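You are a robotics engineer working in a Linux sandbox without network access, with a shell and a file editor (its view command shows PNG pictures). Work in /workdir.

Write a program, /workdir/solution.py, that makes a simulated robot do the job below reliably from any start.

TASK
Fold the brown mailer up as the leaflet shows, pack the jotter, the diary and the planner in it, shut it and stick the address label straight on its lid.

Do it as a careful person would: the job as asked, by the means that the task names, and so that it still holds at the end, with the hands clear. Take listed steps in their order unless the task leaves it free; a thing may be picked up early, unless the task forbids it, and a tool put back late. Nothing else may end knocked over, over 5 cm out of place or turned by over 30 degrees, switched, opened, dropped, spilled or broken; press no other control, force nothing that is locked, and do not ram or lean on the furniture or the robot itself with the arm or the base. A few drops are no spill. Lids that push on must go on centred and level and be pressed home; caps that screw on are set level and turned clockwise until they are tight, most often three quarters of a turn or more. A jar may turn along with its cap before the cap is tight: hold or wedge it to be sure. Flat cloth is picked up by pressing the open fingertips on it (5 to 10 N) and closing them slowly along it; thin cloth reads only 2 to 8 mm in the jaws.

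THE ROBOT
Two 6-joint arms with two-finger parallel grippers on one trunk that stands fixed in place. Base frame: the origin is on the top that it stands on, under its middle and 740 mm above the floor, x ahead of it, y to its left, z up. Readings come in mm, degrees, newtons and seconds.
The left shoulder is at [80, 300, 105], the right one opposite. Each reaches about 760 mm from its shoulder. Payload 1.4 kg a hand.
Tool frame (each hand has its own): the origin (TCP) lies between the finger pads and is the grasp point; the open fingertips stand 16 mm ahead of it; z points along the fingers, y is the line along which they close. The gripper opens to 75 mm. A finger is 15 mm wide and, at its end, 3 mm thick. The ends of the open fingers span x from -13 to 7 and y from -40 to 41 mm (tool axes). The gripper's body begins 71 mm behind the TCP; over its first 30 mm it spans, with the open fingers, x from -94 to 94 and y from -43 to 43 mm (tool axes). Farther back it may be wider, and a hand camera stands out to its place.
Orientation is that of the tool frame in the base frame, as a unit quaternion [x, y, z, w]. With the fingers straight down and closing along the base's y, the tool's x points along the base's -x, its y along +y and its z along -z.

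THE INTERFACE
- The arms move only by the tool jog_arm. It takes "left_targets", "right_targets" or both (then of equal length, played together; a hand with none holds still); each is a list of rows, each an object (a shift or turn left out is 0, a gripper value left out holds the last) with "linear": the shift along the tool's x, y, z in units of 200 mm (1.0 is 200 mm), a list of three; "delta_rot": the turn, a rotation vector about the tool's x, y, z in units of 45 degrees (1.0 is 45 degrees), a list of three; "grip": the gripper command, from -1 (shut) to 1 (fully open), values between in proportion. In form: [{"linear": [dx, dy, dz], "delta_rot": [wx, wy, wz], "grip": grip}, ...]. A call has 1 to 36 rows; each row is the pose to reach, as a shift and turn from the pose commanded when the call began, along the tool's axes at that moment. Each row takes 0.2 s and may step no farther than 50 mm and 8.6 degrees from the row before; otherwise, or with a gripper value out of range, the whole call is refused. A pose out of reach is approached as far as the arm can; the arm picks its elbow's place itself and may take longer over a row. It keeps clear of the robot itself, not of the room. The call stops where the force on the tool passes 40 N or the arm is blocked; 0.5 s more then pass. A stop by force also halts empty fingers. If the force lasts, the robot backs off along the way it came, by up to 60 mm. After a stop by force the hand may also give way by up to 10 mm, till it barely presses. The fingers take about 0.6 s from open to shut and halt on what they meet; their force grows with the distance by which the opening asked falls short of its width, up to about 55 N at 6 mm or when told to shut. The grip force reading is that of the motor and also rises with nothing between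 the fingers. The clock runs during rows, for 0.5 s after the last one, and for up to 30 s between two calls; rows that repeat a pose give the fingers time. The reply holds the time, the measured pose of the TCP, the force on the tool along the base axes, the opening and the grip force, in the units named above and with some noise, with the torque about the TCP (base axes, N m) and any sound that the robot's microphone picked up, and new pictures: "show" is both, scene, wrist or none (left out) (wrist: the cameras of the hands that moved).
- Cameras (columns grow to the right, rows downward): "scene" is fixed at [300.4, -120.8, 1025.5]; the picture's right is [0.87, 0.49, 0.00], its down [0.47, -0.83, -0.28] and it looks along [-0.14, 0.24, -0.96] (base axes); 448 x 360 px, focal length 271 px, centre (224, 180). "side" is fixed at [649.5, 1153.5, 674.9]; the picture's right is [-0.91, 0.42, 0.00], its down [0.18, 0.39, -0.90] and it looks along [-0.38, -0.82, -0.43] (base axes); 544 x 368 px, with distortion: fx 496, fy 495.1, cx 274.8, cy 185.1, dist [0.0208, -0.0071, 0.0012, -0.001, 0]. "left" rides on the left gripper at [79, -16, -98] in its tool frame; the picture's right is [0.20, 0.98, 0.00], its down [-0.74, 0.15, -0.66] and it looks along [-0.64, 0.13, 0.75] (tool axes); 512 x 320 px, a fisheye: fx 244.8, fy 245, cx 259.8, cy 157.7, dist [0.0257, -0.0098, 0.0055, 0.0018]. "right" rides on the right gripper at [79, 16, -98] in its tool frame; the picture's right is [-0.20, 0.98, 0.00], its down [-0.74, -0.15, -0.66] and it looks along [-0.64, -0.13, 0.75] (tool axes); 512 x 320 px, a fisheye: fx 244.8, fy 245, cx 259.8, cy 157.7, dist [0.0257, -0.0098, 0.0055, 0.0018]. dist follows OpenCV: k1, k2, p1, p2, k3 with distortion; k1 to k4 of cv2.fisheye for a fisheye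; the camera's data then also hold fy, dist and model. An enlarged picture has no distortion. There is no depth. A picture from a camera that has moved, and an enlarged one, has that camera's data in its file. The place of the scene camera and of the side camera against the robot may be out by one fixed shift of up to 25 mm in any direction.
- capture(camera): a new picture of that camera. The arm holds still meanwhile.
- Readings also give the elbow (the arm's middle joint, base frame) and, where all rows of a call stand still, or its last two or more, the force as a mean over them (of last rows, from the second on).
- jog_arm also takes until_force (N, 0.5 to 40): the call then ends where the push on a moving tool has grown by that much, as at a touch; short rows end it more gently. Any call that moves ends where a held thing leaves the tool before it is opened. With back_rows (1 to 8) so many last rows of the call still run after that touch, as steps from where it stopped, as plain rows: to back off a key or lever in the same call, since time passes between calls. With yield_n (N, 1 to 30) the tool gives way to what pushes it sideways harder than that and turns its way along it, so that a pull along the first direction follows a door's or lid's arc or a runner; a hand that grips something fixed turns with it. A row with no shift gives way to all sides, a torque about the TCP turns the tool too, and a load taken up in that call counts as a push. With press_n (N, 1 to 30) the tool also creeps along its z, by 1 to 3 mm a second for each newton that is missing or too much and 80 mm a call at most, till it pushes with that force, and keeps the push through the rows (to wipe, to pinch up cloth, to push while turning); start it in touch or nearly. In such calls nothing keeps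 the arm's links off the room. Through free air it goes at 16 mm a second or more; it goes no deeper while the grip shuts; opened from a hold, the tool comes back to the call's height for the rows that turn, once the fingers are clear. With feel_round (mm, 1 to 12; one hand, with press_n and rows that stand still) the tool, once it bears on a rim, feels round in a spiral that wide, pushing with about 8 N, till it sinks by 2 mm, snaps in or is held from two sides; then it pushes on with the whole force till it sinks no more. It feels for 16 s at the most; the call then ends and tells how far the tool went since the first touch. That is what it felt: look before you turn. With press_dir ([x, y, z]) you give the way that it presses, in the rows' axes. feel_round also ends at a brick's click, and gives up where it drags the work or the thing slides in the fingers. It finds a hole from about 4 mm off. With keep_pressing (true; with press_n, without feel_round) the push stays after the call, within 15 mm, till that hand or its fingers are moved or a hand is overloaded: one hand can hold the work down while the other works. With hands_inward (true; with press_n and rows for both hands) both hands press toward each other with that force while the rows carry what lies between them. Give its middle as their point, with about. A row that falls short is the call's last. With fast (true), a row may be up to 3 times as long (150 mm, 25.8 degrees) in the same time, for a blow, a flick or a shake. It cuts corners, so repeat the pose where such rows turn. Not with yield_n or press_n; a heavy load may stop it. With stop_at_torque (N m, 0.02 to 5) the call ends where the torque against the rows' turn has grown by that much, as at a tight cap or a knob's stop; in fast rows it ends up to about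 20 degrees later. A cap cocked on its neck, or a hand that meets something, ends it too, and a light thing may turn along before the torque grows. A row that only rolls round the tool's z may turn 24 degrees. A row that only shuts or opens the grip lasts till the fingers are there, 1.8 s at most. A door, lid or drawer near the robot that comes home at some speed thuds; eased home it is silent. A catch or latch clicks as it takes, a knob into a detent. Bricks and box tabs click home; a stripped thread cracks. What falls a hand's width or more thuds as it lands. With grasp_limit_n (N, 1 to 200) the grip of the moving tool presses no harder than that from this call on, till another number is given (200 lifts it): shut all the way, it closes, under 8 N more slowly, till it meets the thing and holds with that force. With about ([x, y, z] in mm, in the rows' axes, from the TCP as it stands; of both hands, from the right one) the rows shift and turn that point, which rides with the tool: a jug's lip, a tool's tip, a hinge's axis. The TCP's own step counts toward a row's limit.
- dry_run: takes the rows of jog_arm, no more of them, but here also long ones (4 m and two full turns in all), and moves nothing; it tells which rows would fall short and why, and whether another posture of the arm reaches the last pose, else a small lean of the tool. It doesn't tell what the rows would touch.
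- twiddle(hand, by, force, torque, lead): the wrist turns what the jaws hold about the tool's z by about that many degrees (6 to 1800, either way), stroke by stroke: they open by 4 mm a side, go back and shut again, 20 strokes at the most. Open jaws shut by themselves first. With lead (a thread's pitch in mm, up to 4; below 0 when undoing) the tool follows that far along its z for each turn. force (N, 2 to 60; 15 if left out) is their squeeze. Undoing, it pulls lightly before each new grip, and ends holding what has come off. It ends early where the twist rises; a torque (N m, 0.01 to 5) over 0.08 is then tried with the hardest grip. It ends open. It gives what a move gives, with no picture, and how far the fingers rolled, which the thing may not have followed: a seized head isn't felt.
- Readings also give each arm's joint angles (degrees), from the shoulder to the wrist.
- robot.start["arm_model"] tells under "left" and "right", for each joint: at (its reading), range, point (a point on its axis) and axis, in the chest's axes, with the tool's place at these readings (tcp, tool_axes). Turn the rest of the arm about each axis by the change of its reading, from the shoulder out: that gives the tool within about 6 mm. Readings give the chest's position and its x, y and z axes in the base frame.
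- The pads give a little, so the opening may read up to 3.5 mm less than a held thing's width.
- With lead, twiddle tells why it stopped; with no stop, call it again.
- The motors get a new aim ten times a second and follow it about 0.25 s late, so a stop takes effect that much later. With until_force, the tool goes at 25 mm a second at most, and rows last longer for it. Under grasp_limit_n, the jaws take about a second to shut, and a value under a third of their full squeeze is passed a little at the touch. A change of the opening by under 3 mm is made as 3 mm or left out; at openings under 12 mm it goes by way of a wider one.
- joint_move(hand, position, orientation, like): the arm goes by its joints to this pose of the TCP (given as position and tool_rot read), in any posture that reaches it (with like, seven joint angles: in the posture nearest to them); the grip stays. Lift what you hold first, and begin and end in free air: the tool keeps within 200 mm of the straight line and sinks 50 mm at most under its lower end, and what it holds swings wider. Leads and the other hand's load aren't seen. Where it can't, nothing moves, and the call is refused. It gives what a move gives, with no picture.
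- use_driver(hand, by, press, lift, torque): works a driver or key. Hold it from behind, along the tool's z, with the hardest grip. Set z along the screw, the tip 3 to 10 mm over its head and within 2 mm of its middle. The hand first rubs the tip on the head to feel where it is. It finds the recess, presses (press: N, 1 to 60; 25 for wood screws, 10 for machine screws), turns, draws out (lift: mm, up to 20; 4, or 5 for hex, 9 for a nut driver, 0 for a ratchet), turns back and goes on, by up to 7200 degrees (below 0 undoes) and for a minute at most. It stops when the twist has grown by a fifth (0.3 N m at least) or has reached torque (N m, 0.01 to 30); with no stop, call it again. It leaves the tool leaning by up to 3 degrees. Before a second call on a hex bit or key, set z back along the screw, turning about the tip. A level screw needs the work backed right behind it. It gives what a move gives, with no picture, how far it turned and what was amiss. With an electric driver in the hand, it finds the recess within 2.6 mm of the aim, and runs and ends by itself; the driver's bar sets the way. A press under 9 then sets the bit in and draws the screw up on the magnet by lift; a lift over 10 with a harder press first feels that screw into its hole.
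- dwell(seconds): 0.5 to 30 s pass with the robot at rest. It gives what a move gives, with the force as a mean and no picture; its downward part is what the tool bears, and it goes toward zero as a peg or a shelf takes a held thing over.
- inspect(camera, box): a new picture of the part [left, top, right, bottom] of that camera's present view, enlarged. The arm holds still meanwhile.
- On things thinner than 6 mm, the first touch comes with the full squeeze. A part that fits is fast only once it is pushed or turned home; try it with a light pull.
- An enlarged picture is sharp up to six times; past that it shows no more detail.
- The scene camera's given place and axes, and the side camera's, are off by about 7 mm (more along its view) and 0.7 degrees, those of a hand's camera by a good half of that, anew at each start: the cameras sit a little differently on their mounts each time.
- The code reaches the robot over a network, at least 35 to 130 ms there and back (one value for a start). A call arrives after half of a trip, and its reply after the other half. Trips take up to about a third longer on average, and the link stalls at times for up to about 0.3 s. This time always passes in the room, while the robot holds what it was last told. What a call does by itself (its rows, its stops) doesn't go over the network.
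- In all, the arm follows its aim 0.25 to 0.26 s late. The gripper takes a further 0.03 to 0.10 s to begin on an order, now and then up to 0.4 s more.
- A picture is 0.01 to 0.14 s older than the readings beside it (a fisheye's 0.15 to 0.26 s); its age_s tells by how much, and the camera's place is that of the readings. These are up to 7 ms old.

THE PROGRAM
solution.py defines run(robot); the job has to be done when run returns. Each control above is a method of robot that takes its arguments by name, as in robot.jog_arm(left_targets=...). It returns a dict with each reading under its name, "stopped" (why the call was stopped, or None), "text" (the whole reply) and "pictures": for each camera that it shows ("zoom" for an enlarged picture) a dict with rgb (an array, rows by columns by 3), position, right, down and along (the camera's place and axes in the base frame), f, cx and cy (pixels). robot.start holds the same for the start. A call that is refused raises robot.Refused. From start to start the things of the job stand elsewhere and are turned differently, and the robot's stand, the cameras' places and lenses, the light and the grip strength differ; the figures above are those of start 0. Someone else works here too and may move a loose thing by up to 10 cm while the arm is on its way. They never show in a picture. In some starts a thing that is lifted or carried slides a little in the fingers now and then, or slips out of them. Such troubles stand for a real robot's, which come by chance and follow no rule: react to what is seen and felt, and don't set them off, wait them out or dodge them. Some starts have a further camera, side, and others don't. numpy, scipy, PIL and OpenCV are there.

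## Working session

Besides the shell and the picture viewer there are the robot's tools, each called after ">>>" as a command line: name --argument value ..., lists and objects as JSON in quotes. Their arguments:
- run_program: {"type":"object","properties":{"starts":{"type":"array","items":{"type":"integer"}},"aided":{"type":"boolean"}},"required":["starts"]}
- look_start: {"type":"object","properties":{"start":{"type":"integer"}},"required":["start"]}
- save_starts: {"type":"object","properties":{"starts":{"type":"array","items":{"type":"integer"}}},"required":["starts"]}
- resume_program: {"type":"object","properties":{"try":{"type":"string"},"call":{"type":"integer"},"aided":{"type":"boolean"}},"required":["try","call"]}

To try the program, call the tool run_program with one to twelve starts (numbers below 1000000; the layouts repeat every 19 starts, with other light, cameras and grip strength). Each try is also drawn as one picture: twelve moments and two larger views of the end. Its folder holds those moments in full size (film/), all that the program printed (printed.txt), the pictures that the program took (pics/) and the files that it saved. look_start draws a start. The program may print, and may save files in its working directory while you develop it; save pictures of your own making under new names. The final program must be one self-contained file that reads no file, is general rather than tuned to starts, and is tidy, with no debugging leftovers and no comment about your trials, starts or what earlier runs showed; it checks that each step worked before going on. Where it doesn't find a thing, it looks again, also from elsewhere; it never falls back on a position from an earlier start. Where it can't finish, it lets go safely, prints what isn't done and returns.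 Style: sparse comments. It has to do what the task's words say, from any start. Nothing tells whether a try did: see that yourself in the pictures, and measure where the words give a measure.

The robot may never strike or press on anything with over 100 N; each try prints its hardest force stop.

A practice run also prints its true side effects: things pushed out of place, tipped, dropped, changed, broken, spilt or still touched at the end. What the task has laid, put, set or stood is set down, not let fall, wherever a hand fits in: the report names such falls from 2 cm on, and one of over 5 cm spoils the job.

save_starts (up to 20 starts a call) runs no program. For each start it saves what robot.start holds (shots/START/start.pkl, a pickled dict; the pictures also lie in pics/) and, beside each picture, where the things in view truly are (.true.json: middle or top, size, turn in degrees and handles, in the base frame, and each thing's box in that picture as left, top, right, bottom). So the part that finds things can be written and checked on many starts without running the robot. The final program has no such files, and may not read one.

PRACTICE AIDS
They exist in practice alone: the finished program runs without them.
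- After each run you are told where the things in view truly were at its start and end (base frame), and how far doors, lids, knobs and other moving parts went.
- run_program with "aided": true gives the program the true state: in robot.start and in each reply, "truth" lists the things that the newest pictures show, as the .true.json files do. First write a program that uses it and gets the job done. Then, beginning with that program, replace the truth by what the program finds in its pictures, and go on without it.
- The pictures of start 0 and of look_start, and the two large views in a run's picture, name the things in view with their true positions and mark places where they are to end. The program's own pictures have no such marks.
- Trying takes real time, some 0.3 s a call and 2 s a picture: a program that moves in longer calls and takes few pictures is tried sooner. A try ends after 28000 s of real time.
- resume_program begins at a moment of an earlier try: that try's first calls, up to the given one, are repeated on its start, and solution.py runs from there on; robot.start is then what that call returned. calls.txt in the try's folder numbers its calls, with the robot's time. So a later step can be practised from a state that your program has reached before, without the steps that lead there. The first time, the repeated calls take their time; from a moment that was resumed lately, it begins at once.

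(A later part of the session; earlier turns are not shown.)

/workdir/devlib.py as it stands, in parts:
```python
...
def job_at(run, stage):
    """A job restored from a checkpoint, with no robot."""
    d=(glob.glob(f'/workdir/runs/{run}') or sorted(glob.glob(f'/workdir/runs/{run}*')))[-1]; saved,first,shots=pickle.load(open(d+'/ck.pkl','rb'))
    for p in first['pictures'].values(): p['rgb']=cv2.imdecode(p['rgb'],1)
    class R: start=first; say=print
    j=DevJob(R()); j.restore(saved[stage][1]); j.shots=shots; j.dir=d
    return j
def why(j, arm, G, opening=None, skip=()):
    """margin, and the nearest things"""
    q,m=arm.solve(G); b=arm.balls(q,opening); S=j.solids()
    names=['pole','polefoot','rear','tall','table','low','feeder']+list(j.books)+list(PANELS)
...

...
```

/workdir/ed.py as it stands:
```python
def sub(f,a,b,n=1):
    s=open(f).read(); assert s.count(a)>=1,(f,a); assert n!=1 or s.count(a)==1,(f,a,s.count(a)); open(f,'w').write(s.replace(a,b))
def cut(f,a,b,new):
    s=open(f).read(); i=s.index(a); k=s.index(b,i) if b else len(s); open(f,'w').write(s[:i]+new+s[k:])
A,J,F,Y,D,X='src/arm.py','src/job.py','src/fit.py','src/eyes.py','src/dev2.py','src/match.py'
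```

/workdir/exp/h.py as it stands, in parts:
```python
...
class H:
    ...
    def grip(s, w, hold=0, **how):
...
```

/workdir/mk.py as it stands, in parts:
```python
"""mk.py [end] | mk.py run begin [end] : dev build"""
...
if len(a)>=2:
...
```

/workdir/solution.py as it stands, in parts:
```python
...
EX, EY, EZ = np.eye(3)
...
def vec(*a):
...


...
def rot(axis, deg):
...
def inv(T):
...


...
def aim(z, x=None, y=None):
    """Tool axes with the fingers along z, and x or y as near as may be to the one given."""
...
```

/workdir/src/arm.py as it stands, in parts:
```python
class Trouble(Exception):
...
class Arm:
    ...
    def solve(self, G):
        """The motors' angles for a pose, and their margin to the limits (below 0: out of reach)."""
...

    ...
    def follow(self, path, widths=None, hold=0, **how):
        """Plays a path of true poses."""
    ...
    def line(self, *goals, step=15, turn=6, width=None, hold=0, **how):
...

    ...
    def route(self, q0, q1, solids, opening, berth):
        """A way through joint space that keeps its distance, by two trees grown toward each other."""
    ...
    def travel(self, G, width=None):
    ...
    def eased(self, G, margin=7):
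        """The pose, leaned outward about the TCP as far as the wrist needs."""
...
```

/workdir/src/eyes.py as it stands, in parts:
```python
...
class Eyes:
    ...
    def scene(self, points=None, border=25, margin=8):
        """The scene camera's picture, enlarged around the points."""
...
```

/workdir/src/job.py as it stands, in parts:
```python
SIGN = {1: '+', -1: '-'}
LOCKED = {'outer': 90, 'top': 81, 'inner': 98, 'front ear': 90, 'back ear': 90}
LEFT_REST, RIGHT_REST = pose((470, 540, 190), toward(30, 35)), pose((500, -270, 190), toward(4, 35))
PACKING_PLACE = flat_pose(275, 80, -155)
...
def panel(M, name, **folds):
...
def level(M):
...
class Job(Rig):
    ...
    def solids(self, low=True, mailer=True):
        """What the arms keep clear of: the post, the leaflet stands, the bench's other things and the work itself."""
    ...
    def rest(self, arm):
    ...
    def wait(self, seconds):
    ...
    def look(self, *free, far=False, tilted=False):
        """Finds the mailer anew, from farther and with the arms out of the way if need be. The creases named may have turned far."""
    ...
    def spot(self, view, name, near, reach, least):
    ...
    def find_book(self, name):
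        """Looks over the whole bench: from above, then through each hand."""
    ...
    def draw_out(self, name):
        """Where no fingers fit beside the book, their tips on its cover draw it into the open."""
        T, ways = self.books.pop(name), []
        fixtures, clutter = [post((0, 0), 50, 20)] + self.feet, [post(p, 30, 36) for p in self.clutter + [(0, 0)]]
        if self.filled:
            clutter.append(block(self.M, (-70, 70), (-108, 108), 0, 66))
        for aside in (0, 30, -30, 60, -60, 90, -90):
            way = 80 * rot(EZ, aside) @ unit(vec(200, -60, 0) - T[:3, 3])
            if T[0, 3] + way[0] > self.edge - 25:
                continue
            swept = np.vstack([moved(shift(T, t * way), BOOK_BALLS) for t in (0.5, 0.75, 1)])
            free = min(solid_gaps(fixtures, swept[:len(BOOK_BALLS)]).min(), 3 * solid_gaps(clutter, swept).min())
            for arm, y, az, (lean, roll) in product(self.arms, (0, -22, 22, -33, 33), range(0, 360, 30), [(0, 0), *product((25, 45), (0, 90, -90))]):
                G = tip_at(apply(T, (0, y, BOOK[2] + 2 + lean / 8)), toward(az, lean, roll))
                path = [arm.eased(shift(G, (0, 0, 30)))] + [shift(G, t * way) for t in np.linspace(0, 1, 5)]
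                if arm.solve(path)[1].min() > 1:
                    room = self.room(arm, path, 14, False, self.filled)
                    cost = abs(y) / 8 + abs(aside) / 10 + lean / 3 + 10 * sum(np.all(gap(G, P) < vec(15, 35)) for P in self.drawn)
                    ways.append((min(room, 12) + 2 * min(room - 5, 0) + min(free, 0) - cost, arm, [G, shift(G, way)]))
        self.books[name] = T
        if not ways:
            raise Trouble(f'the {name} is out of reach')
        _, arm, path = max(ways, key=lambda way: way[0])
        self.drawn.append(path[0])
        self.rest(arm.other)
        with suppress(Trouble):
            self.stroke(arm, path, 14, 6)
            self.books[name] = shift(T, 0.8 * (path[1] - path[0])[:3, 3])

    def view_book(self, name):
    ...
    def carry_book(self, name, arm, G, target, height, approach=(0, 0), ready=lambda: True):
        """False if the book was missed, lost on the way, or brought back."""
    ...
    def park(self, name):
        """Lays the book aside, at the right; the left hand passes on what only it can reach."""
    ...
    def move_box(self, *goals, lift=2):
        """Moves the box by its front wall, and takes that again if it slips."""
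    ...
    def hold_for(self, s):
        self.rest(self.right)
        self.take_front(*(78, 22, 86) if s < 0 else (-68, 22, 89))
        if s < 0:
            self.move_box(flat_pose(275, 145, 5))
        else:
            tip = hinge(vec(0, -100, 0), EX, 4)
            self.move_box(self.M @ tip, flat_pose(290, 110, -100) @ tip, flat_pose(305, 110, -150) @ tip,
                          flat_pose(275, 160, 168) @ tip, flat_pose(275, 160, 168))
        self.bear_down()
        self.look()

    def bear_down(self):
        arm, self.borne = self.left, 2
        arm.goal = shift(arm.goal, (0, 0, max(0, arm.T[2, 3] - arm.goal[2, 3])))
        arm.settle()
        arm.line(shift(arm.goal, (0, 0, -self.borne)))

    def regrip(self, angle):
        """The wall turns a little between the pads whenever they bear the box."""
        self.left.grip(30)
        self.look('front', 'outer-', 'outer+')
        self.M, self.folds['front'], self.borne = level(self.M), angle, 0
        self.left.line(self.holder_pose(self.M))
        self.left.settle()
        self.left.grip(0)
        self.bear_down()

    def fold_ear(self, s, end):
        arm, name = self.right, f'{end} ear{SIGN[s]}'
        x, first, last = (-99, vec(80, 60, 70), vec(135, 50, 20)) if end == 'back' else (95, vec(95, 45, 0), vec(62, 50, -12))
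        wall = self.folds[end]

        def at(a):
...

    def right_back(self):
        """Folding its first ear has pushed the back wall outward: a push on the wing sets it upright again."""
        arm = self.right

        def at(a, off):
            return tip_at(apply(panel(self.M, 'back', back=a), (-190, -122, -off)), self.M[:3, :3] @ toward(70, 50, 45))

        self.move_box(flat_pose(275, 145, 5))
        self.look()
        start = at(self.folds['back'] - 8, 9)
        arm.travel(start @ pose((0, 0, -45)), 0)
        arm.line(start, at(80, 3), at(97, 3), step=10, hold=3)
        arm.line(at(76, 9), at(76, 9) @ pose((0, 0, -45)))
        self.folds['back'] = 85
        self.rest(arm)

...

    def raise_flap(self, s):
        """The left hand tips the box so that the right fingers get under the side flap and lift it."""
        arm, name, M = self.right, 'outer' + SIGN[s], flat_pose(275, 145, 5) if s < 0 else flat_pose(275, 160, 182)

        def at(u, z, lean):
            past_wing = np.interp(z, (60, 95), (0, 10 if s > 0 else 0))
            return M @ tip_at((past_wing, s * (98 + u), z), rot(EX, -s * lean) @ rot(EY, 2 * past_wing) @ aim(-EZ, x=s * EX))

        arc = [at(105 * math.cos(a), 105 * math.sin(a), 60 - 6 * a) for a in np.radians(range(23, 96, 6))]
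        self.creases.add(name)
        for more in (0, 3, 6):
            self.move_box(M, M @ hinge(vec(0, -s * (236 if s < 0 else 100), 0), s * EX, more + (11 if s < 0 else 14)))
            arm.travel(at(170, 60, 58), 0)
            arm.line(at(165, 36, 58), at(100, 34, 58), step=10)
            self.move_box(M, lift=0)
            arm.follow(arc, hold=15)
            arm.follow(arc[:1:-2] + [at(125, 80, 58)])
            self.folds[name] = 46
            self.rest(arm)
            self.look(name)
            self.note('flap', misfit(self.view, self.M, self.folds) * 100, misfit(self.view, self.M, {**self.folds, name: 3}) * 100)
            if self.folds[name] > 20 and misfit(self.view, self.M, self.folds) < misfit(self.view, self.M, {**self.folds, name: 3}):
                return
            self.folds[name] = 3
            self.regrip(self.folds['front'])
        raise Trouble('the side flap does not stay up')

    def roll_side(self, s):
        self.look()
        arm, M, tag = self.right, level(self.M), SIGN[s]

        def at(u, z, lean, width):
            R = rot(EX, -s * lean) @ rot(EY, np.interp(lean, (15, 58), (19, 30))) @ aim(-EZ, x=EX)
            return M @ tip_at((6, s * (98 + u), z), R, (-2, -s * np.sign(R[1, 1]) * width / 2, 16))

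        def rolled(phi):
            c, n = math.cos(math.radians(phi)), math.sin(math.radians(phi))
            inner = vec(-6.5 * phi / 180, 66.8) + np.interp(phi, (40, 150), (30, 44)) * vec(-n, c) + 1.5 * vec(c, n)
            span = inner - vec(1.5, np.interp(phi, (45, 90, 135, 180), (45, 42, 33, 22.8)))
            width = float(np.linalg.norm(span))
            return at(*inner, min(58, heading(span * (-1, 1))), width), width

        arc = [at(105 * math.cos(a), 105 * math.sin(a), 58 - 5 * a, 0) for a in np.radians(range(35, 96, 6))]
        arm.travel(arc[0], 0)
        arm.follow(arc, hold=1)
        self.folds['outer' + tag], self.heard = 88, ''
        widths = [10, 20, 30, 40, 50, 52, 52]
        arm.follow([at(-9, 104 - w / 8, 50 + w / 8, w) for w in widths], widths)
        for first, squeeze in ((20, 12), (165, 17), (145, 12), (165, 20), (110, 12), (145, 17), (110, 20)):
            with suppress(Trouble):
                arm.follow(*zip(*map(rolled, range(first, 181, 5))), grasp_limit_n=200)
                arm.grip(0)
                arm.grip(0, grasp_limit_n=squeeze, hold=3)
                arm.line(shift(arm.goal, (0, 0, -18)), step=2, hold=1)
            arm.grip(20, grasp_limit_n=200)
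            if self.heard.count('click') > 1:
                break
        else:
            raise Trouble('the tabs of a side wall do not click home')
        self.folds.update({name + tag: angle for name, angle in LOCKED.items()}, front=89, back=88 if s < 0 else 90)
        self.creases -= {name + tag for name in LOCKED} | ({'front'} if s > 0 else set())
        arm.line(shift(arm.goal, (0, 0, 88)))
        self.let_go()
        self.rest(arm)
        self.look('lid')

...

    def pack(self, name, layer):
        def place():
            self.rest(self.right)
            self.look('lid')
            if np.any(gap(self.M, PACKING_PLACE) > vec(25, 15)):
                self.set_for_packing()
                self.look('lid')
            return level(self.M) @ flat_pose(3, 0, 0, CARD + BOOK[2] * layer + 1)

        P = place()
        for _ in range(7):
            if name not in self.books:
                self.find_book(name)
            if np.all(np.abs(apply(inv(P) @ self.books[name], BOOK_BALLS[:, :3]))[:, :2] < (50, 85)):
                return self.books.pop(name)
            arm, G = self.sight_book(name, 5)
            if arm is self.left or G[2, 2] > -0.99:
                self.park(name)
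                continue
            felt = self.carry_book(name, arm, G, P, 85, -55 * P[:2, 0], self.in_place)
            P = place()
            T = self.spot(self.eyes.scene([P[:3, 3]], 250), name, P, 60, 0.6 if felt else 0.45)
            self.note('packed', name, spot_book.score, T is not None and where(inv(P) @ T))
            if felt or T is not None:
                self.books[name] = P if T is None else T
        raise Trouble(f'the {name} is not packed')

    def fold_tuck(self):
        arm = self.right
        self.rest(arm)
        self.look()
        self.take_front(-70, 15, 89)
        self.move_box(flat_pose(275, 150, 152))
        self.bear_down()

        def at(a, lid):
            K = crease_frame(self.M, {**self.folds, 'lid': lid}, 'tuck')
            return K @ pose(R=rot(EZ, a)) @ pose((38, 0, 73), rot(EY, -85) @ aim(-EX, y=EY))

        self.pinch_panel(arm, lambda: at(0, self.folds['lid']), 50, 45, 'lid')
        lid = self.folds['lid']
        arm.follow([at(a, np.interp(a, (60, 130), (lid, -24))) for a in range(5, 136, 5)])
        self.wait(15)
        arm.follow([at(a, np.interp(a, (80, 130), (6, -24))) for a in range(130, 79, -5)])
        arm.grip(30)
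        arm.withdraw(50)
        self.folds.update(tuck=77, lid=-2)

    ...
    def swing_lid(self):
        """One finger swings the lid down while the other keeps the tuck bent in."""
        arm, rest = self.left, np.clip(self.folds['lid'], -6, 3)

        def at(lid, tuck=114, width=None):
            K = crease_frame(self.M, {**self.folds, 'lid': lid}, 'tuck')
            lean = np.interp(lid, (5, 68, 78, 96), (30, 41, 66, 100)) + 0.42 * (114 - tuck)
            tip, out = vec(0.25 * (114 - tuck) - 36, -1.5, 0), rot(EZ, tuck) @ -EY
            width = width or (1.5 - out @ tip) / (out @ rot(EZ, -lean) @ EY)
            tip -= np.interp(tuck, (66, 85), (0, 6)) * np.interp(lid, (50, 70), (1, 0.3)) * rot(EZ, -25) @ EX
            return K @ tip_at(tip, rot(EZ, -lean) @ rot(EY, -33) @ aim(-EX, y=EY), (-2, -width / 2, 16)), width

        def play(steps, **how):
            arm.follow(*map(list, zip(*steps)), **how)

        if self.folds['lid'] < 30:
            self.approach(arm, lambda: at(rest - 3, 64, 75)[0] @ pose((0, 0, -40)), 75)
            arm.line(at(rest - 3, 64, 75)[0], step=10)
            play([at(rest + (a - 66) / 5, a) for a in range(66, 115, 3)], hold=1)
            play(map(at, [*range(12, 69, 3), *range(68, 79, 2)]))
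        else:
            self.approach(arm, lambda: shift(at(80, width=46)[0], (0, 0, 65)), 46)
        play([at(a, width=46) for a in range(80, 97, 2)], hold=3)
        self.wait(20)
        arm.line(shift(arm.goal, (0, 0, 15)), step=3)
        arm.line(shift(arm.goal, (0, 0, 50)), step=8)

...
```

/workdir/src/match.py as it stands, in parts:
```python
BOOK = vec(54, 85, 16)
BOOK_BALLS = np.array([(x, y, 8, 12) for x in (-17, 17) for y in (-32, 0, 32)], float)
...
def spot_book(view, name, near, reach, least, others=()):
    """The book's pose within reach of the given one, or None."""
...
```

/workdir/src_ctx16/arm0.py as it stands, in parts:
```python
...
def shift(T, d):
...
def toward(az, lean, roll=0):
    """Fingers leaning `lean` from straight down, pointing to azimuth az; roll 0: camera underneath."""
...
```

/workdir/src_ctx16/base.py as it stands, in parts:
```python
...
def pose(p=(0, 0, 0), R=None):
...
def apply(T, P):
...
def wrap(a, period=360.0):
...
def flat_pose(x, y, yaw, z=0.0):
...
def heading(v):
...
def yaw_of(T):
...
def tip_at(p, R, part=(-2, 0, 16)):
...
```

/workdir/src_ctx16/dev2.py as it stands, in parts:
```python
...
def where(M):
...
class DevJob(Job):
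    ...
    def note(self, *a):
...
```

```bash
cd /workdir; cp -r src src_ctx17
python3 - <<'E'
from ed import *
cut(J,"    def right_back(self):","    def raise_flap(self, s):",'''    def right_back(self, fingers, hook=0):
        """The back wall sags outward, and its ear then jams the side wall: a push on the wing sets it upright again."""
        arm = self.right

        def at(a, off):
            return tip_at(apply(panel(self.M, 'back', back=a), (-190 - hook / 2, -122, -off - hook)), self.M[:3, :3] @ fingers)

        start = at(self.folds['back'] - 8, 9)
        arm.travel(start @ pose((0, 0, -45)), 0)
        arm.line(start, at(80, 3), at(97, 3), step=10, hold=3)
        arm.line(at(76, 9), at(76, 9) @ pose((0, 0, -45)))
        self.folds['back'] = 85

    def set_for_roll(self, s):
        if s < 0:
            self.move_box(flat_pose(275, 145, 5))
            self.look()
            self.right_back(toward(70, 50, 45))
            self.rest(self.right)
        self.move_box(flat_pose(265, 155, -35) if s < 0 else flat_pose(275, 150, 170))
        self.regrip(90)

''')
cut(J,"        arc = [at(105 * math.cos(a), 105 * math.sin(a), 58 - 5 * a, 0)","        self.folds.update({name + tag: angle for name, angle in LOCKED",'''        if s < 0:
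            self.right_back(toward(140, 45), 22)
        if 'inner' + tag in self.creases:
            G, width = rolled(60)
            outside = shift(G, 65 * s * M[:3, 1])
            arm.travel(outside, width)
            arm.line(G, step=6)
        else:
            arc = [at(105 * math.cos(a), 105 * math.sin(a), 58 - 5 * a, 0) for a in np.radians(range(35, 96, 6))]
            widths = [10, 20, 30, 40, 50, 52, 52]
            arm.travel(arc[0], 0)
            arm.follow(arc, hold=1)
            arm.follow([at(-9, 104 - w / 8, 50 + w / 8, w) for w in widths], widths)
        self.heard = ''
        for first, squeeze in ((60 if 'inner' + tag in self.creases else 20, 12), (165, 12), (145, 10), (110, 16)):
            with suppress(Trouble):
                arm.follow(*zip(*map(rolled, range(first, 181, 5))), grasp_limit_n=200)
                arm.grip(0)
                arm.grip(0, grasp_limit_n=squeeze, hold=3)
                arm.line(shift(arm.goal, (0, 0, -18)), step=2, hold=1)
            arm.grip(20, grasp_limit_n=200)
            if self.heard.count('click') > 1:
                break
        else:
            self.folds.update({name + tag: angle for name, angle in SPRUNG.items()})
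            self.creases |= {name + tag for name in SPRUNG}
            arm.follow(*zip(*map(rolled, range(170, 59, -10))))
            arm.line(shift(arm.goal, 65 * s * M[:3, 1]), step=8)
            raise Trouble('the tabs of a side wall do not click home')
''')
sub(J,"LEFT_REST, RIGHT_REST = ","SPRUNG = {'outer': 52, 'top': 43, 'inner': 62}\nLEFT_REST, RIGHT_REST = ")
sub(J,'''            outside = shift(G, 65 * s * M[:3, 1])
            arm.travel(outside, width)
''','''            arm.travel(shift(G, outward), width)
''')
sub(J,"arm.line(shift(arm.goal, 65 * s * M[:3, 1]), step=8)","arm.line(shift(arm.goal, outward), step=8)")
sub(J,"        arm, M, tag = self.right, level(self.M), SIGN[s]\n","        arm, M, tag = self.right, level(self.M), SIGN[s]\n        begun, outward = 'inner' + tag in self.creases, 65 * s * M[:3, 1]\n")
sub(J,"        if 'inner' + tag in self.creases:\n","        if begun:\n")
sub(J,"(60 if 'inner' + tag in self.creases else 20, 12)","(60 if begun else 20, 12)")
cut(J,"        P = place()\n        for _ in range(7):","    def fold_tuck",'''        P, nudges = place(), 2
        for _ in range(9):
            if name not in self.books:
                self.find_book(name)
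            lie = inv(P) @ self.books[name]
            if np.all(np.abs(apply(lie, BOOK_BALLS[:, :3]))[:, :2] < (50, 90)):
                del self.books[name]
                if abs(lie[1, 3]) < 18 or not nudges:
                    return
                self.centre_book(P, flat_pose(*lie[:2, 3], wrap(2 * yaw_of(lie)) / 2))
                felt, nudges = True, nudges - 1
            else:
                arm, G = self.sight_book(name, 5)
                if arm is self.left or G[2, 2] > -0.99:
                    self.park(name)
                    continue
                felt = self.carry_book(name, arm, G, P, 85, -55 * P[:2, 0], self.in_place)
            P = place()
            T = self.spot(self.eyes.scene([P[:3, 3]], 250), name, P, 60, 0.6 if felt else 0.45)
            self.note('packed', name, spot_book.score, T is not None and where(inv(P) @ T))
            if felt or T is not None:
                self.books[name] = P if T is None else T
        raise Trouble(f'the {name} is not packed')

''')
sub(J,"    def pack(self, name, layer):",'''    def centre_book(self, P, lie):
        """A book at the end of the box would tip the next one, and lie in the way of a wing."""
        arm, up = self.right, vec(0, 0, 85)
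        hold = max((tip_at((0, 0, 6), toward(az, 0)) for az in (90, -90)), key=lambda hold: arm.solve(P @ hold)[1])
        hold = hold @ pose((max(0, -12 - lie[:3, 3] @ hold[:3, 0]), 0, 0))  # the fingers' broad side keeps off the wall
        G, end = P @ lie @ hold, P @ hold
        arm.travel(arm.eased(shift(G, up + 55 * P[:3, 0])), 66)
        with suppress(Trouble):
            arm.line(arm.eased(shift(G, up)), G, step=7)
            if arm.T[2, 3] < G[2, 3] + 6 and abs(arm.grip(0) - BOOK[0]) < 5:
                arm.line(shift(G, (0, 0, 3)), shift(end, (0, 0, 3)), end, step=5, hold=1)
        arm.grip(60)
        arm.line(arm.eased(shift(arm.goal, up)))

    def pack(self, name, layer):''')
sub(J,'''        play([at(a, width=46) for a in range(80, 97, 2)], hold=3)
        self.wait(20)
''','''        with suppress(Trouble):
            play([at(a, width=46) for a in range(80, 97, 2)], hold=3)
            self.wait(20)
''')
E
cat > exp/sab.py <<'E'
def _key(self):
    t = next(t for t in self.start['truth'] if t['name'] == 'brown mailer')
    return int(t['centre'][0] + t['centre'][1] + self.start['right_position'][2] * 10), tuple(t['centre'][:2]) == (212, 170)

_rb, _sb, _call = Job.right_back, Job.sight_book, DevJob.call

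def right_back(self, fingers, hook=0):
    k, spare = _key(self)
    self.pushes = getattr(self, 'pushes', 0) + 1
    if k % 3 == 0 and not spare and self.pushes <= 2:
        self.note('SABOTAGE push', self.pushes)
        if not hook:
            arm = self.right
            at = lambda a, off: tip_at(apply(panel(self.M, 'back', back=a), (-190, -122, -off)), self.M[:3, :3] @ fingers)
            start = at(self.folds['back'] - 8, 9)
            arm.travel(start @ pose((0, 0, -45)), 0)
            arm.line(start, at(80, 3), at(83, 3), step=10, hold=3)
            arm.line(at(72, 9), at(72, 9) @ pose((0, 0, -45)))
            self.folds['back'] = 82
        return
    _rb(self, fingers, hook)

def sight_book(self, name, berth):
    arm, G = _sb(self, name, berth)
    k, spare = _key(self)
    if self.filled and k % 3 and name == ('jotter', 'jotter', 'diary', 'planner')[k // 3 % 4] and not getattr(self, 'shifted', 0) and arm is self.right:
        self.shifted = 1
        d = 32 * G[:3, 0] * (1 if k % 3 == 1 else -1) * (1, 1, 0)
        self.note('SABOTAGE book', name, k % 3)
        self.books[name], G = shift(self.books[name], d), shift(G, d)
    return arm, G

def call(self, name, **kw):
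    r = _call(self, name, **kw)
    if name == 'jog_arm' and getattr(self, 'stage', '') == 'roll_side[-1]' and len(kw.get('right_targets', ())) > 4:
        t = self.robot.capture(camera='scene').get('truth', [])
        self.note('B', r['clock'], ' '.join(''.join(w[0] for w in x['name'].split()[2:]) + f"={x['now']:.1f}" for x in t if any(n in x['name'] for n in ('back wall', 'left wall top', 'left lid wing', 'mailer lid'))))
    return r

DevJob.right_back, DevJob.sight_book, DevJob.call = right_back, sight_book, call
E
python3 mk.py exp/sab.py; cat > t_re.py <<'E'
from devlib import *
for st,s in ((10,-1),(16,1)):
  for r in ('089_start170','088_start158'):
    j=job_at(r,st); arm=j.right; M=level(j.M); tag=SIGN[s]
    def at(u, z, lean, width):
        R = rot(EX, -s * lean) @ rot(EY, np.interp(lean, (15, 58), (19, 30))) @ aim(-EZ, x=EX)
        return M @ tip_at((6, s * (98 + u), z), R, (-2, -s * np.sign(R[1, 1]) * width / 2, 16))
    def rolled(phi):
        c, n = math.cos(math.radians(phi)), math.sin(math.radians(phi))
        inner = vec(-6.5 * phi / 180, 66.8) + np.interp(phi, (40, 150), (30, 44)) * vec(-n, c) + 1.5 * vec(c, n)
        span = inner - vec(1.5, np.interp(phi, (45, 90, 135, 180), (45, 42, 33, 22.8)))
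        width = float(np.linalg.norm(span))
        return at(*inner, min(58, heading(span * (-1, 1))), width), width
    G,w=rolled(60); O=shift(G,65*s*M[:3,1]); j.folds.update({k+tag:v for k,v in SPRUNG.items()})
    print(r,s,round(w),why(j,arm,O,w),why(j,arm,G,w,skip=('outer'+tag,'top'+tag,'inner'+tag)))
    q=arm.solve(O)[0]; print('route',arm.route(arm.solve(RIGHT_REST)[0],q,j.solids(),w,25) is not None)
j=job_at('089_start170',18); arm=j.right; P=level(j.M)@flat_pose(3,0,0,4)
for y in (-45,45):
    lie=flat_pose(0,y,0)
    print([round(float(arm.solve(P@tip_at((0,0,6),toward(az,0)))[1])) for az in (90,-90)])
    hold = max((tip_at((0, 0, 6), toward(az, 0)) for az in (90, -90)), key=lambda hold: arm.solve(P @ hold)[1])
    hold = hold @ pose((max(0, -12 - lie[:3, 3] @ hold[:3, 0]), 0, 0)); G,end=P@lie@hold,P@hold
    print(y,hold[:3,3],hold[:3,0],why(j,arm,G,66,('base','table')),why(j,arm,end,60,('base','table')),why(j,arm,arm.eased(shift(G,vec(0,0,85)+55*P[:3,0])),66))
print(why(j,arm,P@tip_at((0,0,3),toward(90,0)),60,('base','table')),why(j,arm,P@tip_at((0,0,3),toward(-90,0)),60,('base','table')))
E
python3 t_re.py
```

```text
089_start170 -1 51 (16, [('inner-', 23), ('top-', 24), ('table', 39), ('tall', 45)]) (28, [('back ear-', 7), ('wing-', 16), ('tall', 36), ('front', 36)])
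route True
088_start158 -1 51 (17, [('inner-', 23), ('top-', 24), ('table', 39), ('polefoot', 48)]) (29, [('back ear-', 8), ('wing-', 18), ('front', 36), ('table', 39)])
route True
089_start170 1 51 (16, [('front ear-', 18), ('inner+', 23), ('top+', 24), ('table', 39)]) (28, [('front ear-', -13), ('back ear+', 8), ('wing+', 14), ('tall', 36)])
route True
088_start158 1 51 (17, [('front ear-', 18), ('inner+', 23), ('top+', 24), ('table', 39)]) (29, [('front ear-', -13), ('back ear+', 8), ('wing+', 15), ('front', 36)])
route True
[-10, 21]
-45 [-0. 35. 22.] [-0.  1.  0.] (20, [('back', -3), ('outer-', -1), ('tuck', -1), ('lid', 2)]) (25, [('back', 0), ('tuck', 2), ('lid', 5), ('front', 6)]) (8, [('back', 40), ('tall', 57), ('tuck', 72), ('outer-', 72)])
[-10, 21]
45 [-0.  2. 22.] [-0.  1.  0.] (26, [('back', -3), ('tuck', -1), ('lid', 2), ('front', 6)]) (21, [('back', 0), ('tuck', 2), ('lid', 5), ('outer-', 5)]) (13, [('back', 40), ('tall', 44), ('front ear-', 49), ('inner+', 50)])
(-10, [('back', 0), ('tuck', 2), ('front', 3), ('lid', 4)]) (22, [('back', 0), ('tuck', 2), ('front', 3), ('lid', 4)])
```

>>> run_program --starts '[195,203,300,301,302,303,304,305,306,307,308,309]' --aided true

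```text
start 195: the program ran to its end; ended at 845 s after 356 calls; force stops 0; side effects: none; picture: runs/096_start195/film.png
truly, at the start (base frame, mm): brown mailer middle [212.0, 170.0, 2.0], turned 85.0 degrees; jotter middle [317.0, -94.0, 8.0], turned 109.0 degrees; brown mailer inside top [208.0, 170.0, 3.0], turned 85.0 degrees; diary middle [195.0, -138.0, 8.0], turned 87.0 degrees; planner middle [74.0, -103.0, 8.0], turned 85.0 degrees; address label middle [176.0, 510.0, 75.0], turned 111.0 degrees; brown mailer right front ear middle [313.0, 283.0, 2.0], turned to -0.0 degrees (shut 90.0, open 0.0); spare roller middle [258.0, -300.0, 17.0], turned 90.0 degrees; brown mailer front wall middle [303.0, 162.0, 2.0], turned to 0.0 degrees (shut 90.0, open 0.0); brown mailer right outer wall middle [224.0, 300.0, 2.0], turned to -0.0 degrees (shut 90.0, open 0.0); brown mailer right wall top middle [227.0, 336.0, 2.0], turned to 0.0 degrees (shut 90.0, open 0.0); brown mailer right inner wall middle [230.0, 371.0, 2.0], turned to 0.0 degrees (shut 90.0, open 0.0); nylon spacer middle [198.0, -450.0, 122.0], turned 90.0 degrees; rubber roller middle [198.0, -450.0, 145.0], turned 90.0 degrees; worn roller middle [198.0, -450.0, 99.0], turned 90.0 degrees; steel collar middle [198.0, -450.0, 167.0], turned 90.0 degrees
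truly, at the end (base frame, mm): brown mailer middle [266.0, 163.0, 2.0], turned 54.0 degrees; jotter middle [349.0, -222.0, 8.0], turned 179.0 degrees; brown mailer inside top [263.0, 165.0, 3.0], turned 54.0 degrees; diary middle [348.0, -321.0, 8.0], turned 0.0 degrees; planner middle [348.0, -415.0, 8.0], turned -1.0 degrees; address label middle [176.0, 510.0, 75.0], turned 111.0 degrees; brown mailer right inner wall middle [384.0, 327.0, 4.0], turned to 0.9 degrees (shut 90.0, open 0.0); spare roller middle [258.0, -300.0, 17.0], turned 90.0 degrees; brown mailer right lid wing middle [257.0, 306.0, 119.0], turned to 0.3 degrees (shut 90.0, open 0.0); brown mailer right wall top middle [363.0, 298.0, 2.0], turned to 0.8 degrees (shut 90.0, open 0.0); brown mailer right back ear middle [281.0, 301.0, 32.0], turned to -12.1 degrees (shut 90.0, open 0.0); spindle nut middle [198.0, -450.0, 191.0], turned 90.0 degrees; bronze bush middle [198.0, -450.0, 178.0], turned 90.0 degrees; steel collar middle [198.0, -450.0, 167.0], turned 90.0 degrees; brown mailer right outer wall middle [343.0, 269.0, 2.0], turned to 0.6 degrees (shut 90.0, open 0.0); rubber roller middle [198.0, -450.0, 145.0], turned 90.0 degrees
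truly, parts that move: brown mailer right front ear turns from 90 (shut) to 0 (open) degrees: -0 at the start, -30 to -0 on the way, -11.6 at the end; brown mailer front wall turns from 90 (shut) to 0 (open) degrees: 0 at the start, 0 to 148.8 on the way, 89.3 at the end; brown mailer right outer wall turns from 90 (shut) to 0 (open) degrees: -0 at the start, -0 to 4.4 on the way, 0.6 at the end; brown mailer right wall top turns from 90 (shut) to 0 (open) degrees: 0 at the start, 0 to 1.9 on the way, 0.8 at the end; brown mailer right inner wall turns from 90 (shut) to 0 (open) degrees: 0 at the start, 0 to 1.6 on the way, 0.9 at the end; brown mailer back wall turns from 90 (shut) to 0 (open) degrees: -0 at the start, -1.1 to 148 on the way, 82.3 at the end; brown mailer left outer wall turns from 90 (shut) to 0 (open) degrees: -0 at the start, -0.1 to 90.6 on the way, 51.8 at the end; brown mailer left front ear turns from 90 (shut) to 0 (open) degrees: -0 at the start, -30 to 163.1 on the way, 89.5 at the end
EXC

start 203: the program ran to its end; ended at 1398 s after 516 calls; force stops 0; side effects: none; picture: runs/096_start203/film.png
truly, at the start (base frame, mm): brown mailer middle [225.0, 146.0, 2.0], turned 63.0 degrees; jotter middle [309.0, -163.0, 8.0], turned 114.0 degrees; brown mailer inside top [222.0, 148.0, 3.0], turned 63.0 degrees; diary middle [193.0, -162.0, 8.0], turned 112.0 degrees; planner middle [48.0, -132.0, 8.0], turned 107.0 degrees; address label middle [215.0, 479.0, 75.0], turned 105.0 degrees; brown mailer right inner wall middle [316.0, 327.0, 2.0], turned to 0.0 degrees (shut 90.0, open 0.0); brown mailer right front ear middle [360.0, 214.0, 2.0], turned to -0.0 degrees (shut 90.0, open 0.0); brown mailer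 right wall top middle [300.0, 295.0, 2.0], turned to 0.0 degrees (shut 90.0, open 0.0); brown mailer right outer wall middle [284.0, 263.0, 2.0], turned to -0.0 degrees (shut 90.0, open 0.0); spare roller middle [258.0, -350.0, 17.0], turned 90.0 degrees; brown mailer right back ear middle [199.0, 295.0, 2.0], turned to 0.0 degrees (shut 90.0, open 0.0); brown mailer front wall middle [307.0, 105.0, 2.0], turned to 0.0 degrees (shut 90.0, open 0.0); rubber roller middle [198.0, -500.0, 145.0], turned 90.0 degrees; worn roller middle [198.0, -500.0, 99.0], turned 90.0 degrees; rubber roller middle [198.0, -500.0, 53.0], turned 90.0 degrees
truly, at the end (base frame, mm): brown mailer middle [225.0, 86.0, 2.0], turned 137.0 degrees; jotter middle [228.0, 92.0, 11.0], turned 47.0 degrees; brown mailer inside top [222.0, 84.0, 3.0], turned 137.0 degrees; diary middle [228.0, 90.0, 26.0], turned 45.0 degrees; planner middle [228.0, 89.0, 42.0], turned 47.0 degrees; address label middle [225.0, 85.0, 66.0], turned -43.0 degrees; spare roller middle [258.0, -350.0, 17.0], turned 90.0 degrees; label feeder middle [174.0, 469.0, 38.0], turned 105.0 degrees; brown mailer left wall top middle [294.0, 21.0, 67.0], turned to 82.8 degrees (shut 90.0, open 0.0); rubber roller middle [198.0, -500.0, 145.0], turned 90.0 degrees; brown mailer left back ear middle [272.0, -2.0, 32.0], turned to 89.5 degrees (shut 90.0, open 0.0); brown mailer left outer wall middle [296.0, 19.0, 34.0], turned to 89.6 degrees (shut 90.0, open 0.0); worn roller middle [198.0, -500.0, 99.0], turned 90.0 degrees; brown mailer left inner wall middle [291.0, 24.0, 35.0], turned to 96.5 degrees (shut 90.0, open 0.0); brown mailer left front ear middle [317.0, 45.0, 33.0], turned to 89.5 degrees (shut 90.0, open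 0.0); brown mailer left lid wing middle [284.0, 30.0, 41.0], turned to 103.0 degrees (shut 90.0, open 0.0)
truly, parts that move: brown mailer right inner wall turns from 90 (shut) to 0 (open) degrees: 0 at the start, 0 to 108 on the way, 98.1 at the end; brown mailer right front ear turns from 90 (shut) to 0 (open) degrees: -0 at the start, -29.7 to 164.1 on the way, 89.5 at the end; brown mailer right wall top turns from 90 (shut) to 0 (open) degrees: 0 at the start, 0 to 81.2 on the way, 81.2 at the end; brown mailer right outer wall turns from 90 (shut) to 0 (open) degrees: -0 at the start, -0 to 90.6 on the way, 89.6 at the end; brown mailer right back ear turns from 90 (shut) to 0 (open) degrees: 0 at the start, -14.1 to 160.6 on the way, 89.5 at the end; brown mailer front wall turns from 90 (shut) to 0 (open) degrees: 0 at the start, 0 to 148.8 on the way, 89.4 at the end; brown mailer left front ear turns from 90 (shut) to 0 (open) degrees: -0 at the start, -29.7 to 163.8 on the way, 89.5 at the end; brown mailer left outer wall turns from 90 (shut) to 0 (open) degrees: -0 at the start, -0 to 90.8 on the way, 89.6 at the end

start 300: the program ran to its end; ended at 1495 s after 558 calls; force stops 0; side effects: none; picture: runs/096_start300/film.png
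truly, at the start (base frame, mm): brown mailer middle [234.0, 311.0, 2.0], turned 71.0 degrees; jotter middle [272.0, -33.0, 8.0], turned 70.0 degrees; brown mailer inside top [230.0, 312.0, 3.0], turned 71.0 degrees; diary middle [130.0, -33.0, 8.0], turned 72.0 degrees; planner middle [22.0, 116.0, 8.0], turned 82.0 degrees; address label middle [121.0, 635.0, 75.0], turned 101.0 degrees; brown mailer front wall middle [320.0, 282.0, 2.0], turned to 0.0 degrees (shut 90.0, open 0.0); brown mailer right front ear middle [358.0, 397.0, 2.0], turned to -0.0 degrees (shut 90.0, open 0.0); brown mailer left front ear middle [280.0, 167.0, 2.0], turned to -0.0 degrees (shut 90.0, open 0.0); brown mailer right outer wall middle [276.0, 435.0, 2.0], turned to -0.0 degrees (shut 90.0, open 0.0); brown mailer right wall top middle [287.0, 469.0, 2.0], turned to 0.0 degrees (shut 90.0, open 0.0); spare roller middle [208.0, -200.0, 17.0], turned 90.0 degrees; nylon spacer middle [148.0, -350.0, 122.0], turned 90.0 degrees; rubber roller middle [148.0, -350.0, 145.0], turned 90.0 degrees; worn roller middle [148.0, -350.0, 99.0], turned 90.0 degrees; brown mailer right inner wall middle [299.0, 502.0, 2.0], turned to 0.0 degrees (shut 90.0, open 0.0)
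truly, at the end (base frame, mm): brown mailer middle [240.0, 103.0, 2.0], turned 146.0 degrees; brown mailer inside top [238.0, 99.0, 3.0], turned 146.0 degrees; diary middle [243.0, 100.0, 26.0], turned 57.0 degrees; planner middle [242.0, 106.0, 42.0], turned 57.0 degrees; address label middle [235.0, 109.0, 66.0], turned -33.0 degrees; spare roller middle [208.0, -200.0, 17.0], turned 90.0 degrees; spindle nut middle [148.0, -350.0, 191.0], turned 90.0 degrees; bronze bush middle [148.0, -350.0, 178.0], turned 90.0 degrees; steel collar middle [148.0, -350.0, 167.0], turned 90.0 degrees; rubber roller middle [148.0, -350.0, 145.0], turned 90.0 degrees; nylon spacer middle [148.0, -350.0, 122.0], turned 90.0 degrees; worn roller middle [148.0, -350.0, 99.0], turned 90.0 degrees; rubber roller middle [148.0, -350.0, 53.0], turned 90.0 degrees; brown mailer left wall top middle [319.0, 49.0, 67.0], turned to 80.9 degrees (shut 90.0, open 0.0); brown mailer left back ear middle [300.0, 22.0, 32.0], turned to 89.5 degrees (shut 90.0, open 0.0); brown mailer left outer wall middle [321.0, 47.0, 34.0], turned to 89.6 degrees (shut 90.0, open 0.0)
truly, parts that move: brown mailer front wall turns from 90 (shut) to 0 (open) degrees: 0 at the start, 0 to 148.5 on the way, 89.4 at the end; brown mailer right front ear turns from 90 (shut) to 0 (open) degrees: -0 at the start, -28.6 to 164.9 on the way, 89.5 at the end; brown mailer left front ear turns from 90 (shut) to 0 (open) degrees: -0 at the start, -28.6 to 161.6 on the way, 89.5 at the end; brown mailer right outer wall turns from 90 (shut) to 0 (open) degrees: -0 at the start, -0 to 90.6 on the way, 89.6 at the end; brown mailer right wall top turns from 90 (shut) to 0 (open) degrees: 0 at the start, -0.1 to 84.3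 on the way, 84 at the end; brown mailer right inner wall turns from 90 (shut) to 0 (open) degrees: 0 at the start, 0 to 104.5 on the way, 95.3 at the end; brown mailer left outer wall turns from 90 (shut) to 0 (open) degrees: -0 at the start, -0 to 90.8 on the way, 89.6 at the end; brown mailer left wall top turns from 90 (shut) to 0 (open) degrees: 0 at the start, -0.1 to 80.9 on the way, 80.9 at the end

start 301: the program ran to its end; ended at 1510 s after 554 calls; force stops 0; side effects: none; picture: runs/096_start301/film.png
truly, at the start (base frame, mm): brown mailer middle [215.0, 157.0, 2.0], turned 88.0 degrees; jotter middle [292.0, -185.0, 8.0], turned 91.0 degrees; brown mailer inside top [211.0, 157.0, 3.0], turned 88.0 degrees; diary middle [171.0, -195.0, 8.0], turned 84.0 degrees; planner middle [55.0, -119.0, 8.0], turned 73.0 degrees; address label middle [317.0, 451.0, 75.0], turned 78.0 degrees; brown mailer right front ear middle [310.0, 274.0, 2.0], turned to -0.0 degrees (shut 90.0, open 0.0); spare roller middle [258.0, -350.0, 17.0], turned 90.0 degrees; brown mailer front wall middle [306.0, 153.0, 2.0], turned to 0.0 degrees (shut 90.0, open 0.0); brown mailer right outer wall middle [220.0, 288.0, 2.0], turned to -0.0 degrees (shut 90.0, open 0.0); brown mailer right wall top middle [222.0, 324.0, 2.0], turned to 0.0 degrees (shut 90.0, open 0.0); brown mailer right inner wall middle [223.0, 359.0, 2.0], turned to 0.0 degrees (shut 90.0, open 0.0); label feeder middle [275.0, 459.0, 38.0], turned 78.0 degrees; rubber roller middle [198.0, -500.0, 53.0], turned 90.0 degrees; brown mailer right back ear middle [130.0, 282.0, 2.0], turned to 0.0 degrees (shut 90.0, open 0.0); brown mailer left front ear middle [300.0, 32.0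, 2.0], turned to -0.0 degrees (shut 90.0, open 0.0)
truly, at the end (base frame, mm): brown mailer middle [231.0, 97.0, 2.0], turned 148.0 degrees; jotter middle [233.0, 104.0, 11.0], turned 59.0 degrees; brown mailer inside top [229.0, 94.0, 3.0], turned 148.0 degrees; diary middle [233.0, 102.0, 26.0], turned -123.0 degrees; planner middle [238.0, 99.0, 42.0], turned -123.0 degrees; address label middle [235.0, 97.0, 66.0], turned -32.0 degrees; label feeder middle [275.0, 459.0, 38.0], turned 78.0 degrees; spare roller middle [258.0, -350.0, 17.0], turned 90.0 degrees; worn roller middle [198.0, -500.0, 99.0], turned 90.0 degrees; brown mailer left back ear middle [294.0, 19.0, 32.0], turned to 89.5 degrees (shut 90.0, open 0.0); brown mailer left wall top middle [311.0, 46.0, 67.0], turned to 82.3 degrees (shut 90.0, open 0.0); rubber roller middle [198.0, -500.0, 53.0], turned 90.0 degrees; brown mailer left outer wall middle [314.0, 45.0, 34.0], turned to 89.6 degrees (shut 90.0, open 0.0); brown mailer left inner wall middle [308.0, 48.0, 35.0], turned to 97.0 degrees (shut 90.0, open 0.0); brown mailer left lid wing middle [299.0, 53.0, 41.0], turned to 103.0 degrees (shut 90.0, open 0.0); brown mailer left front ear middle [329.0, 74.0, 33.0], turned to 89.5 degrees (shut 90.0, open 0.0)
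truly, parts that move: brown mailer right front ear turns from 90 (shut) to 0 (open) degrees: -0 at the start, -29.9 to 162.9 on the way, 89.5 at the end; brown mailer front wall turns from 90 (shut) to 0 (open) degrees: 0 at the start, 0 to 148.8 on the way, 89.3 at the end; brown mailer right outer wall turns from 90 (shut) to 0 (open) degrees: -0 at the start, -0 to 90.6 on the way, 89.6 at the end; brown mailer right wall top turns from 90 (shut) to 0 (open) degrees: 0 at the start, 0 to 81.6 on the way, 81.6 at the end; brown mailer right inner wall turns from 90 (shut) to 0 (open) degrees: 0 at the start, 0 to 103.4 on the way, 97.7 at the end; brown mailer right back ear turns from 90 (shut) to 0 (open) degrees: 0 at the start, -13.7 to 162.2 on the way, 89.5 at the end; brown mailer left front ear turns from 90 (shut) to 0 (open) degrees: -0 at the start, -29.9 to 164.6 on the way, 89.5 at the end; brown mailer left inner wall turns from 90 (shut) to 0 (open) degrees: 0 at the start, 0 to 110.4 on the way, 97 at the end

start 302: the program ran to its end; ended at 1452 s after 519 calls; force stops 0; side effects: none; picture: runs/096_start302/film.png
truly, at the start (base frame, mm): brown mailer middle [219.0, 159.0, 2.0], turned 95.0 degrees; jotter middle [280.0, -141.0, 8.0], turned 99.0 degrees; brown mailer inside top [215.0, 159.0, 3.0], turned 95.0 degrees; diary middle [164.0, -113.0, 8.0], turned 58.0 degrees; planner middle [12.0, -161.0, 8.0], turned 81.0 degrees; address label middle [240.0, 514.0, 75.0], turned 90.0 degrees; brown mailer right front ear middle [297.0, 288.0, 2.0], turned to -0.0 degrees (shut 90.0, open 0.0); brown mailer front wall middle [310.0, 167.0, 2.0], turned to 0.0 degrees (shut 90.0, open 0.0); spare roller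 middle [208.0, -300.0, 17.0], turned 90.0 degrees; brown mailer right outer wall middle [207.0, 289.0, 2.0], turned to -0.0 degrees (shut 90.0, open 0.0); brown mailer right wall top middle [204.0, 325.0, 2.0], turned to 0.0 degrees (shut 90.0, open 0.0); brown mailer right inner wall middle [200.0, 360.0, 2.0], turned to 0.0 degrees (shut 90.0, open 0.0); rubber roller middle [148.0, -450.0, 145.0], turned 90.0 degrees; brown mailer left front ear middle [320.0, 47.0, 2.0], turned to -0.0 degrees (shut 90.0, open 0.0); worn roller middle [148.0, -450.0, 99.0], turned 90.0 degrees; rubber roller middle [148.0, -450.0, 53.0], turned 90.0 degrees
truly, at the end (base frame, mm): brown mailer middle [234.0, 103.0, 2.0], turned 149.0 degrees; brown mailer inside top [232.0, 100.0, 3.0], turned 149.0 degrees; diary middle [235.0, 108.0, 26.0], turned 59.0 degrees; planner middle [240.0, 105.0, 42.0], turned -121.0 degrees; address label middle [237.0, 103.0, 66.0], turned -30.0 degrees; label feeder middle [197.0, 514.0, 38.0], turned 90.0 degrees; spare roller middle [208.0, -300.0, 17.0], turned 90.0 degrees; brown mailer left back ear middle [299.0, 27.0, 32.0], turned to 89.6 degrees (shut 90.0, open 0.0); brown mailer left wall top middle [316.0, 54.0, 67.0], turned to 80.5 degrees (shut 90.0, open 0.0); rubber roller middle [148.0, -450.0, 145.0], turned 90.0 degrees; brown mailer left outer wall middle [318.0, 52.0, 34.0], turned to 89.6 degrees (shut 90.0, open 0.0); worn roller middle [148.0, -450.0, 99.0], turned 90.0 degrees; brown mailer left inner wall middle [312.0, 56.0, 36.0], turned to 98.8 degrees (shut 90.0, open 0.0); brown mailer left lid wing middle [303.0, 61.0, 41.0], turned to 103.0 degrees (shut 90.0, open 0.0); rubber roller middle [148.0, -450.0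, 53.0], turned 90.0 degrees; brown mailer left front ear middle [333.0, 82.0, 33.0], turned to 89.5 degrees (shut 90.0, open 0.0)
truly, parts that move: brown mailer right front ear turns from 90 (shut) to 0 (open) degrees: -0 at the start, -29.6 to 164.2 on the way, 89.5 at the end; brown mailer front wall turns from 90 (shut) to 0 (open) degrees: 0 at the start, 0 to 148.8 on the way, 89.4 at the end; brown mailer right outer wall turns from 90 (shut) to 0 (open) degrees: -0 at the start, -0 to 90.6 on the way, 89.6 at the end; brown mailer right wall top turns from 90 (shut) to 0 (open) degrees: 0 at the start, 0 to 82.7 on the way, 82.7 at the end; brown mailer right inner wall turns from 90 (shut) to 0 (open) degrees: 0 at the start, 0 to 106.7 on the way, 96.6 at the end; brown mailer left front ear turns from 90 (shut) to 0 (open) degrees: -0 at the start, -29.6 to 164.4 on the way, 89.5 at the end; brown mailer left inner wall turns from 90 (shut) to 0 (open) degrees: 0 at the start, 0 to 101.1 on the way, 98.8 at the end; brown mailer left wall top turns from 90 (shut) to 0 (open) degrees: 0 at the start, -0.1 to 81.4 on the way, 80.5 at the end

start 303: the program ran to its end; ended at 1482 s after 540 calls; force stops 1, the hardest at 40 N; side effects: none; picture: runs/096_start303/film.png
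truly, at the start (base frame, mm): brown mailer middle [234.0, 171.0, 2.0], turned 86.0 degrees; jotter middle [255.0, -159.0, 8.0], turned 106.0 degrees; brown mailer inside top [230.0, 171.0, 3.0], turned 86.0 degrees; diary middle [142.0, -140.0, 8.0], turned 112.0 degrees; planner middle [30.0, -107.0, 8.0], turned 93.0 degrees; address label middle [65.0, 536.0, 75.0], turned 104.0 degrees; brown mailer right front ear middle [332.0, 286.0, 2.0], turned to -0.0 degrees (shut 90.0, open 0.0); brown mailer front wall middle [325.0, 165.0, 2.0], turned to 0.0 degrees (shut 90.0, open 0.0); brown mailer right outer wall middle [242.0, 302.0, 2.0], turned to -0.0 degrees (shut 90.0, open 0.0); brown mailer right wall top middle [245.0, 338.0, 2.0], turned to 0.0 degrees (shut 90.0, open 0.0); brown mailer right inner wall middle [247.0, 373.0, 2.0], turned to 0.0 degrees (shut 90.0, open 0.0); spare roller middle [208.0, -300.0, 17.0], turned 90.0 degrees; brown mailer right back ear middle [152.0, 298.0, 2.0], turned to 0.0 degrees (shut 90.0, open 0.0); nylon spacer middle [148.0, -450.0, 122.0], turned 90.0 degrees; rubber roller middle [148.0, -450.0, 145.0], turned 90.0 degrees; worn roller middle [148.0, -450.0, 99.0], turned 90.0 degrees
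truly, at the end (base frame, mm): brown mailer middle [230.0, 105.0, 2.0], turned 153.0 degrees; jotter middle [229.0, 106.0, 11.0], turned 63.0 degrees; brown mailer inside top [228.0, 101.0, 3.0], turned 153.0 degrees; diary middle [230.0, 108.0, 26.0], turned 64.0 degrees; planner middle [230.0, 110.0, 42.0], turned 63.0 degrees; address label middle [228.0, 105.0, 66.0], turned -31.0 degrees; spare roller middle [208.0, -300.0, 17.0], turned 90.0 degrees; brown mailer left back ear middle [299.0, 33.0, 32.0], turned to 89.5 degrees (shut 90.0, open 0.0); brown mailer left wall top middle [314.0, 61.0, 67.0], turned to 80.0 degrees (shut 90.0, open 0.0); spindle nut middle [148.0, -450.0, 191.0], turned 90.0 degrees; bronze bush middle [148.0, -450.0, 178.0], turned 90.0 degrees; steel collar middle [148.0, -450.0, 167.0], turned 90.0 degrees; rubber roller middle [148.0, -450.0, 145.0], turned 90.0 degrees; nylon spacer middle [148.0, -450.0, 122.0], turned 90.0 degrees; brown mailer left outer wall middle [317.0, 60.0, 34.0], turned to 89.7 degrees (shut 90.0, open 0.0); worn roller middle [148.0, -450.0, 99.0], turned 90.0 degrees
truly, parts that move: brown mailer right front ear turns from 90 (shut) to 0 (open) degrees: -0 at the start, -28.6 to 162.7 on the way, 89.5 at the end; brown mailer front wall turns from 90 (shut) to 0 (open) degrees: 0 at the start, 0 to 148.5 on the way, 89.4 at the end; brown mailer right outer wall turns from 90 (shut) to 0 (open) degrees: -0 at the start, -0 to 90.6 on the way, 89.6 at the end; brown mailer right wall top turns from 90 (shut) to 0 (open) degrees: 0 at the start, -0.1 to 80.7 on the way, 80.7 at the end; brown mailer right inner wall turns from 90 (shut) to 0 (open) degrees: 0 at the start, 0 to 110 on the way,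 98.6 at the end; brown mailer right back ear turns from 90 (shut) to 0 (open) degrees: 0 at the start, -13.8 to 162 on the way, 89.5 at the end; brown mailer left front ear turns from 90 (shut) to 0 (open) degrees: -0 at the start, -28.6 to 162.3 on the way, 89.5 at the end; brown mailer left outer wall turns from 90 (shut) to 0 (open) degrees: -0 at the start, -0 to 90.8 on the way, 89.7 at the end

start 304: the program ran to its end; ended at 858 s after 370 calls; force stops 0; side effects: none; picture: runs/096_start304/film.png
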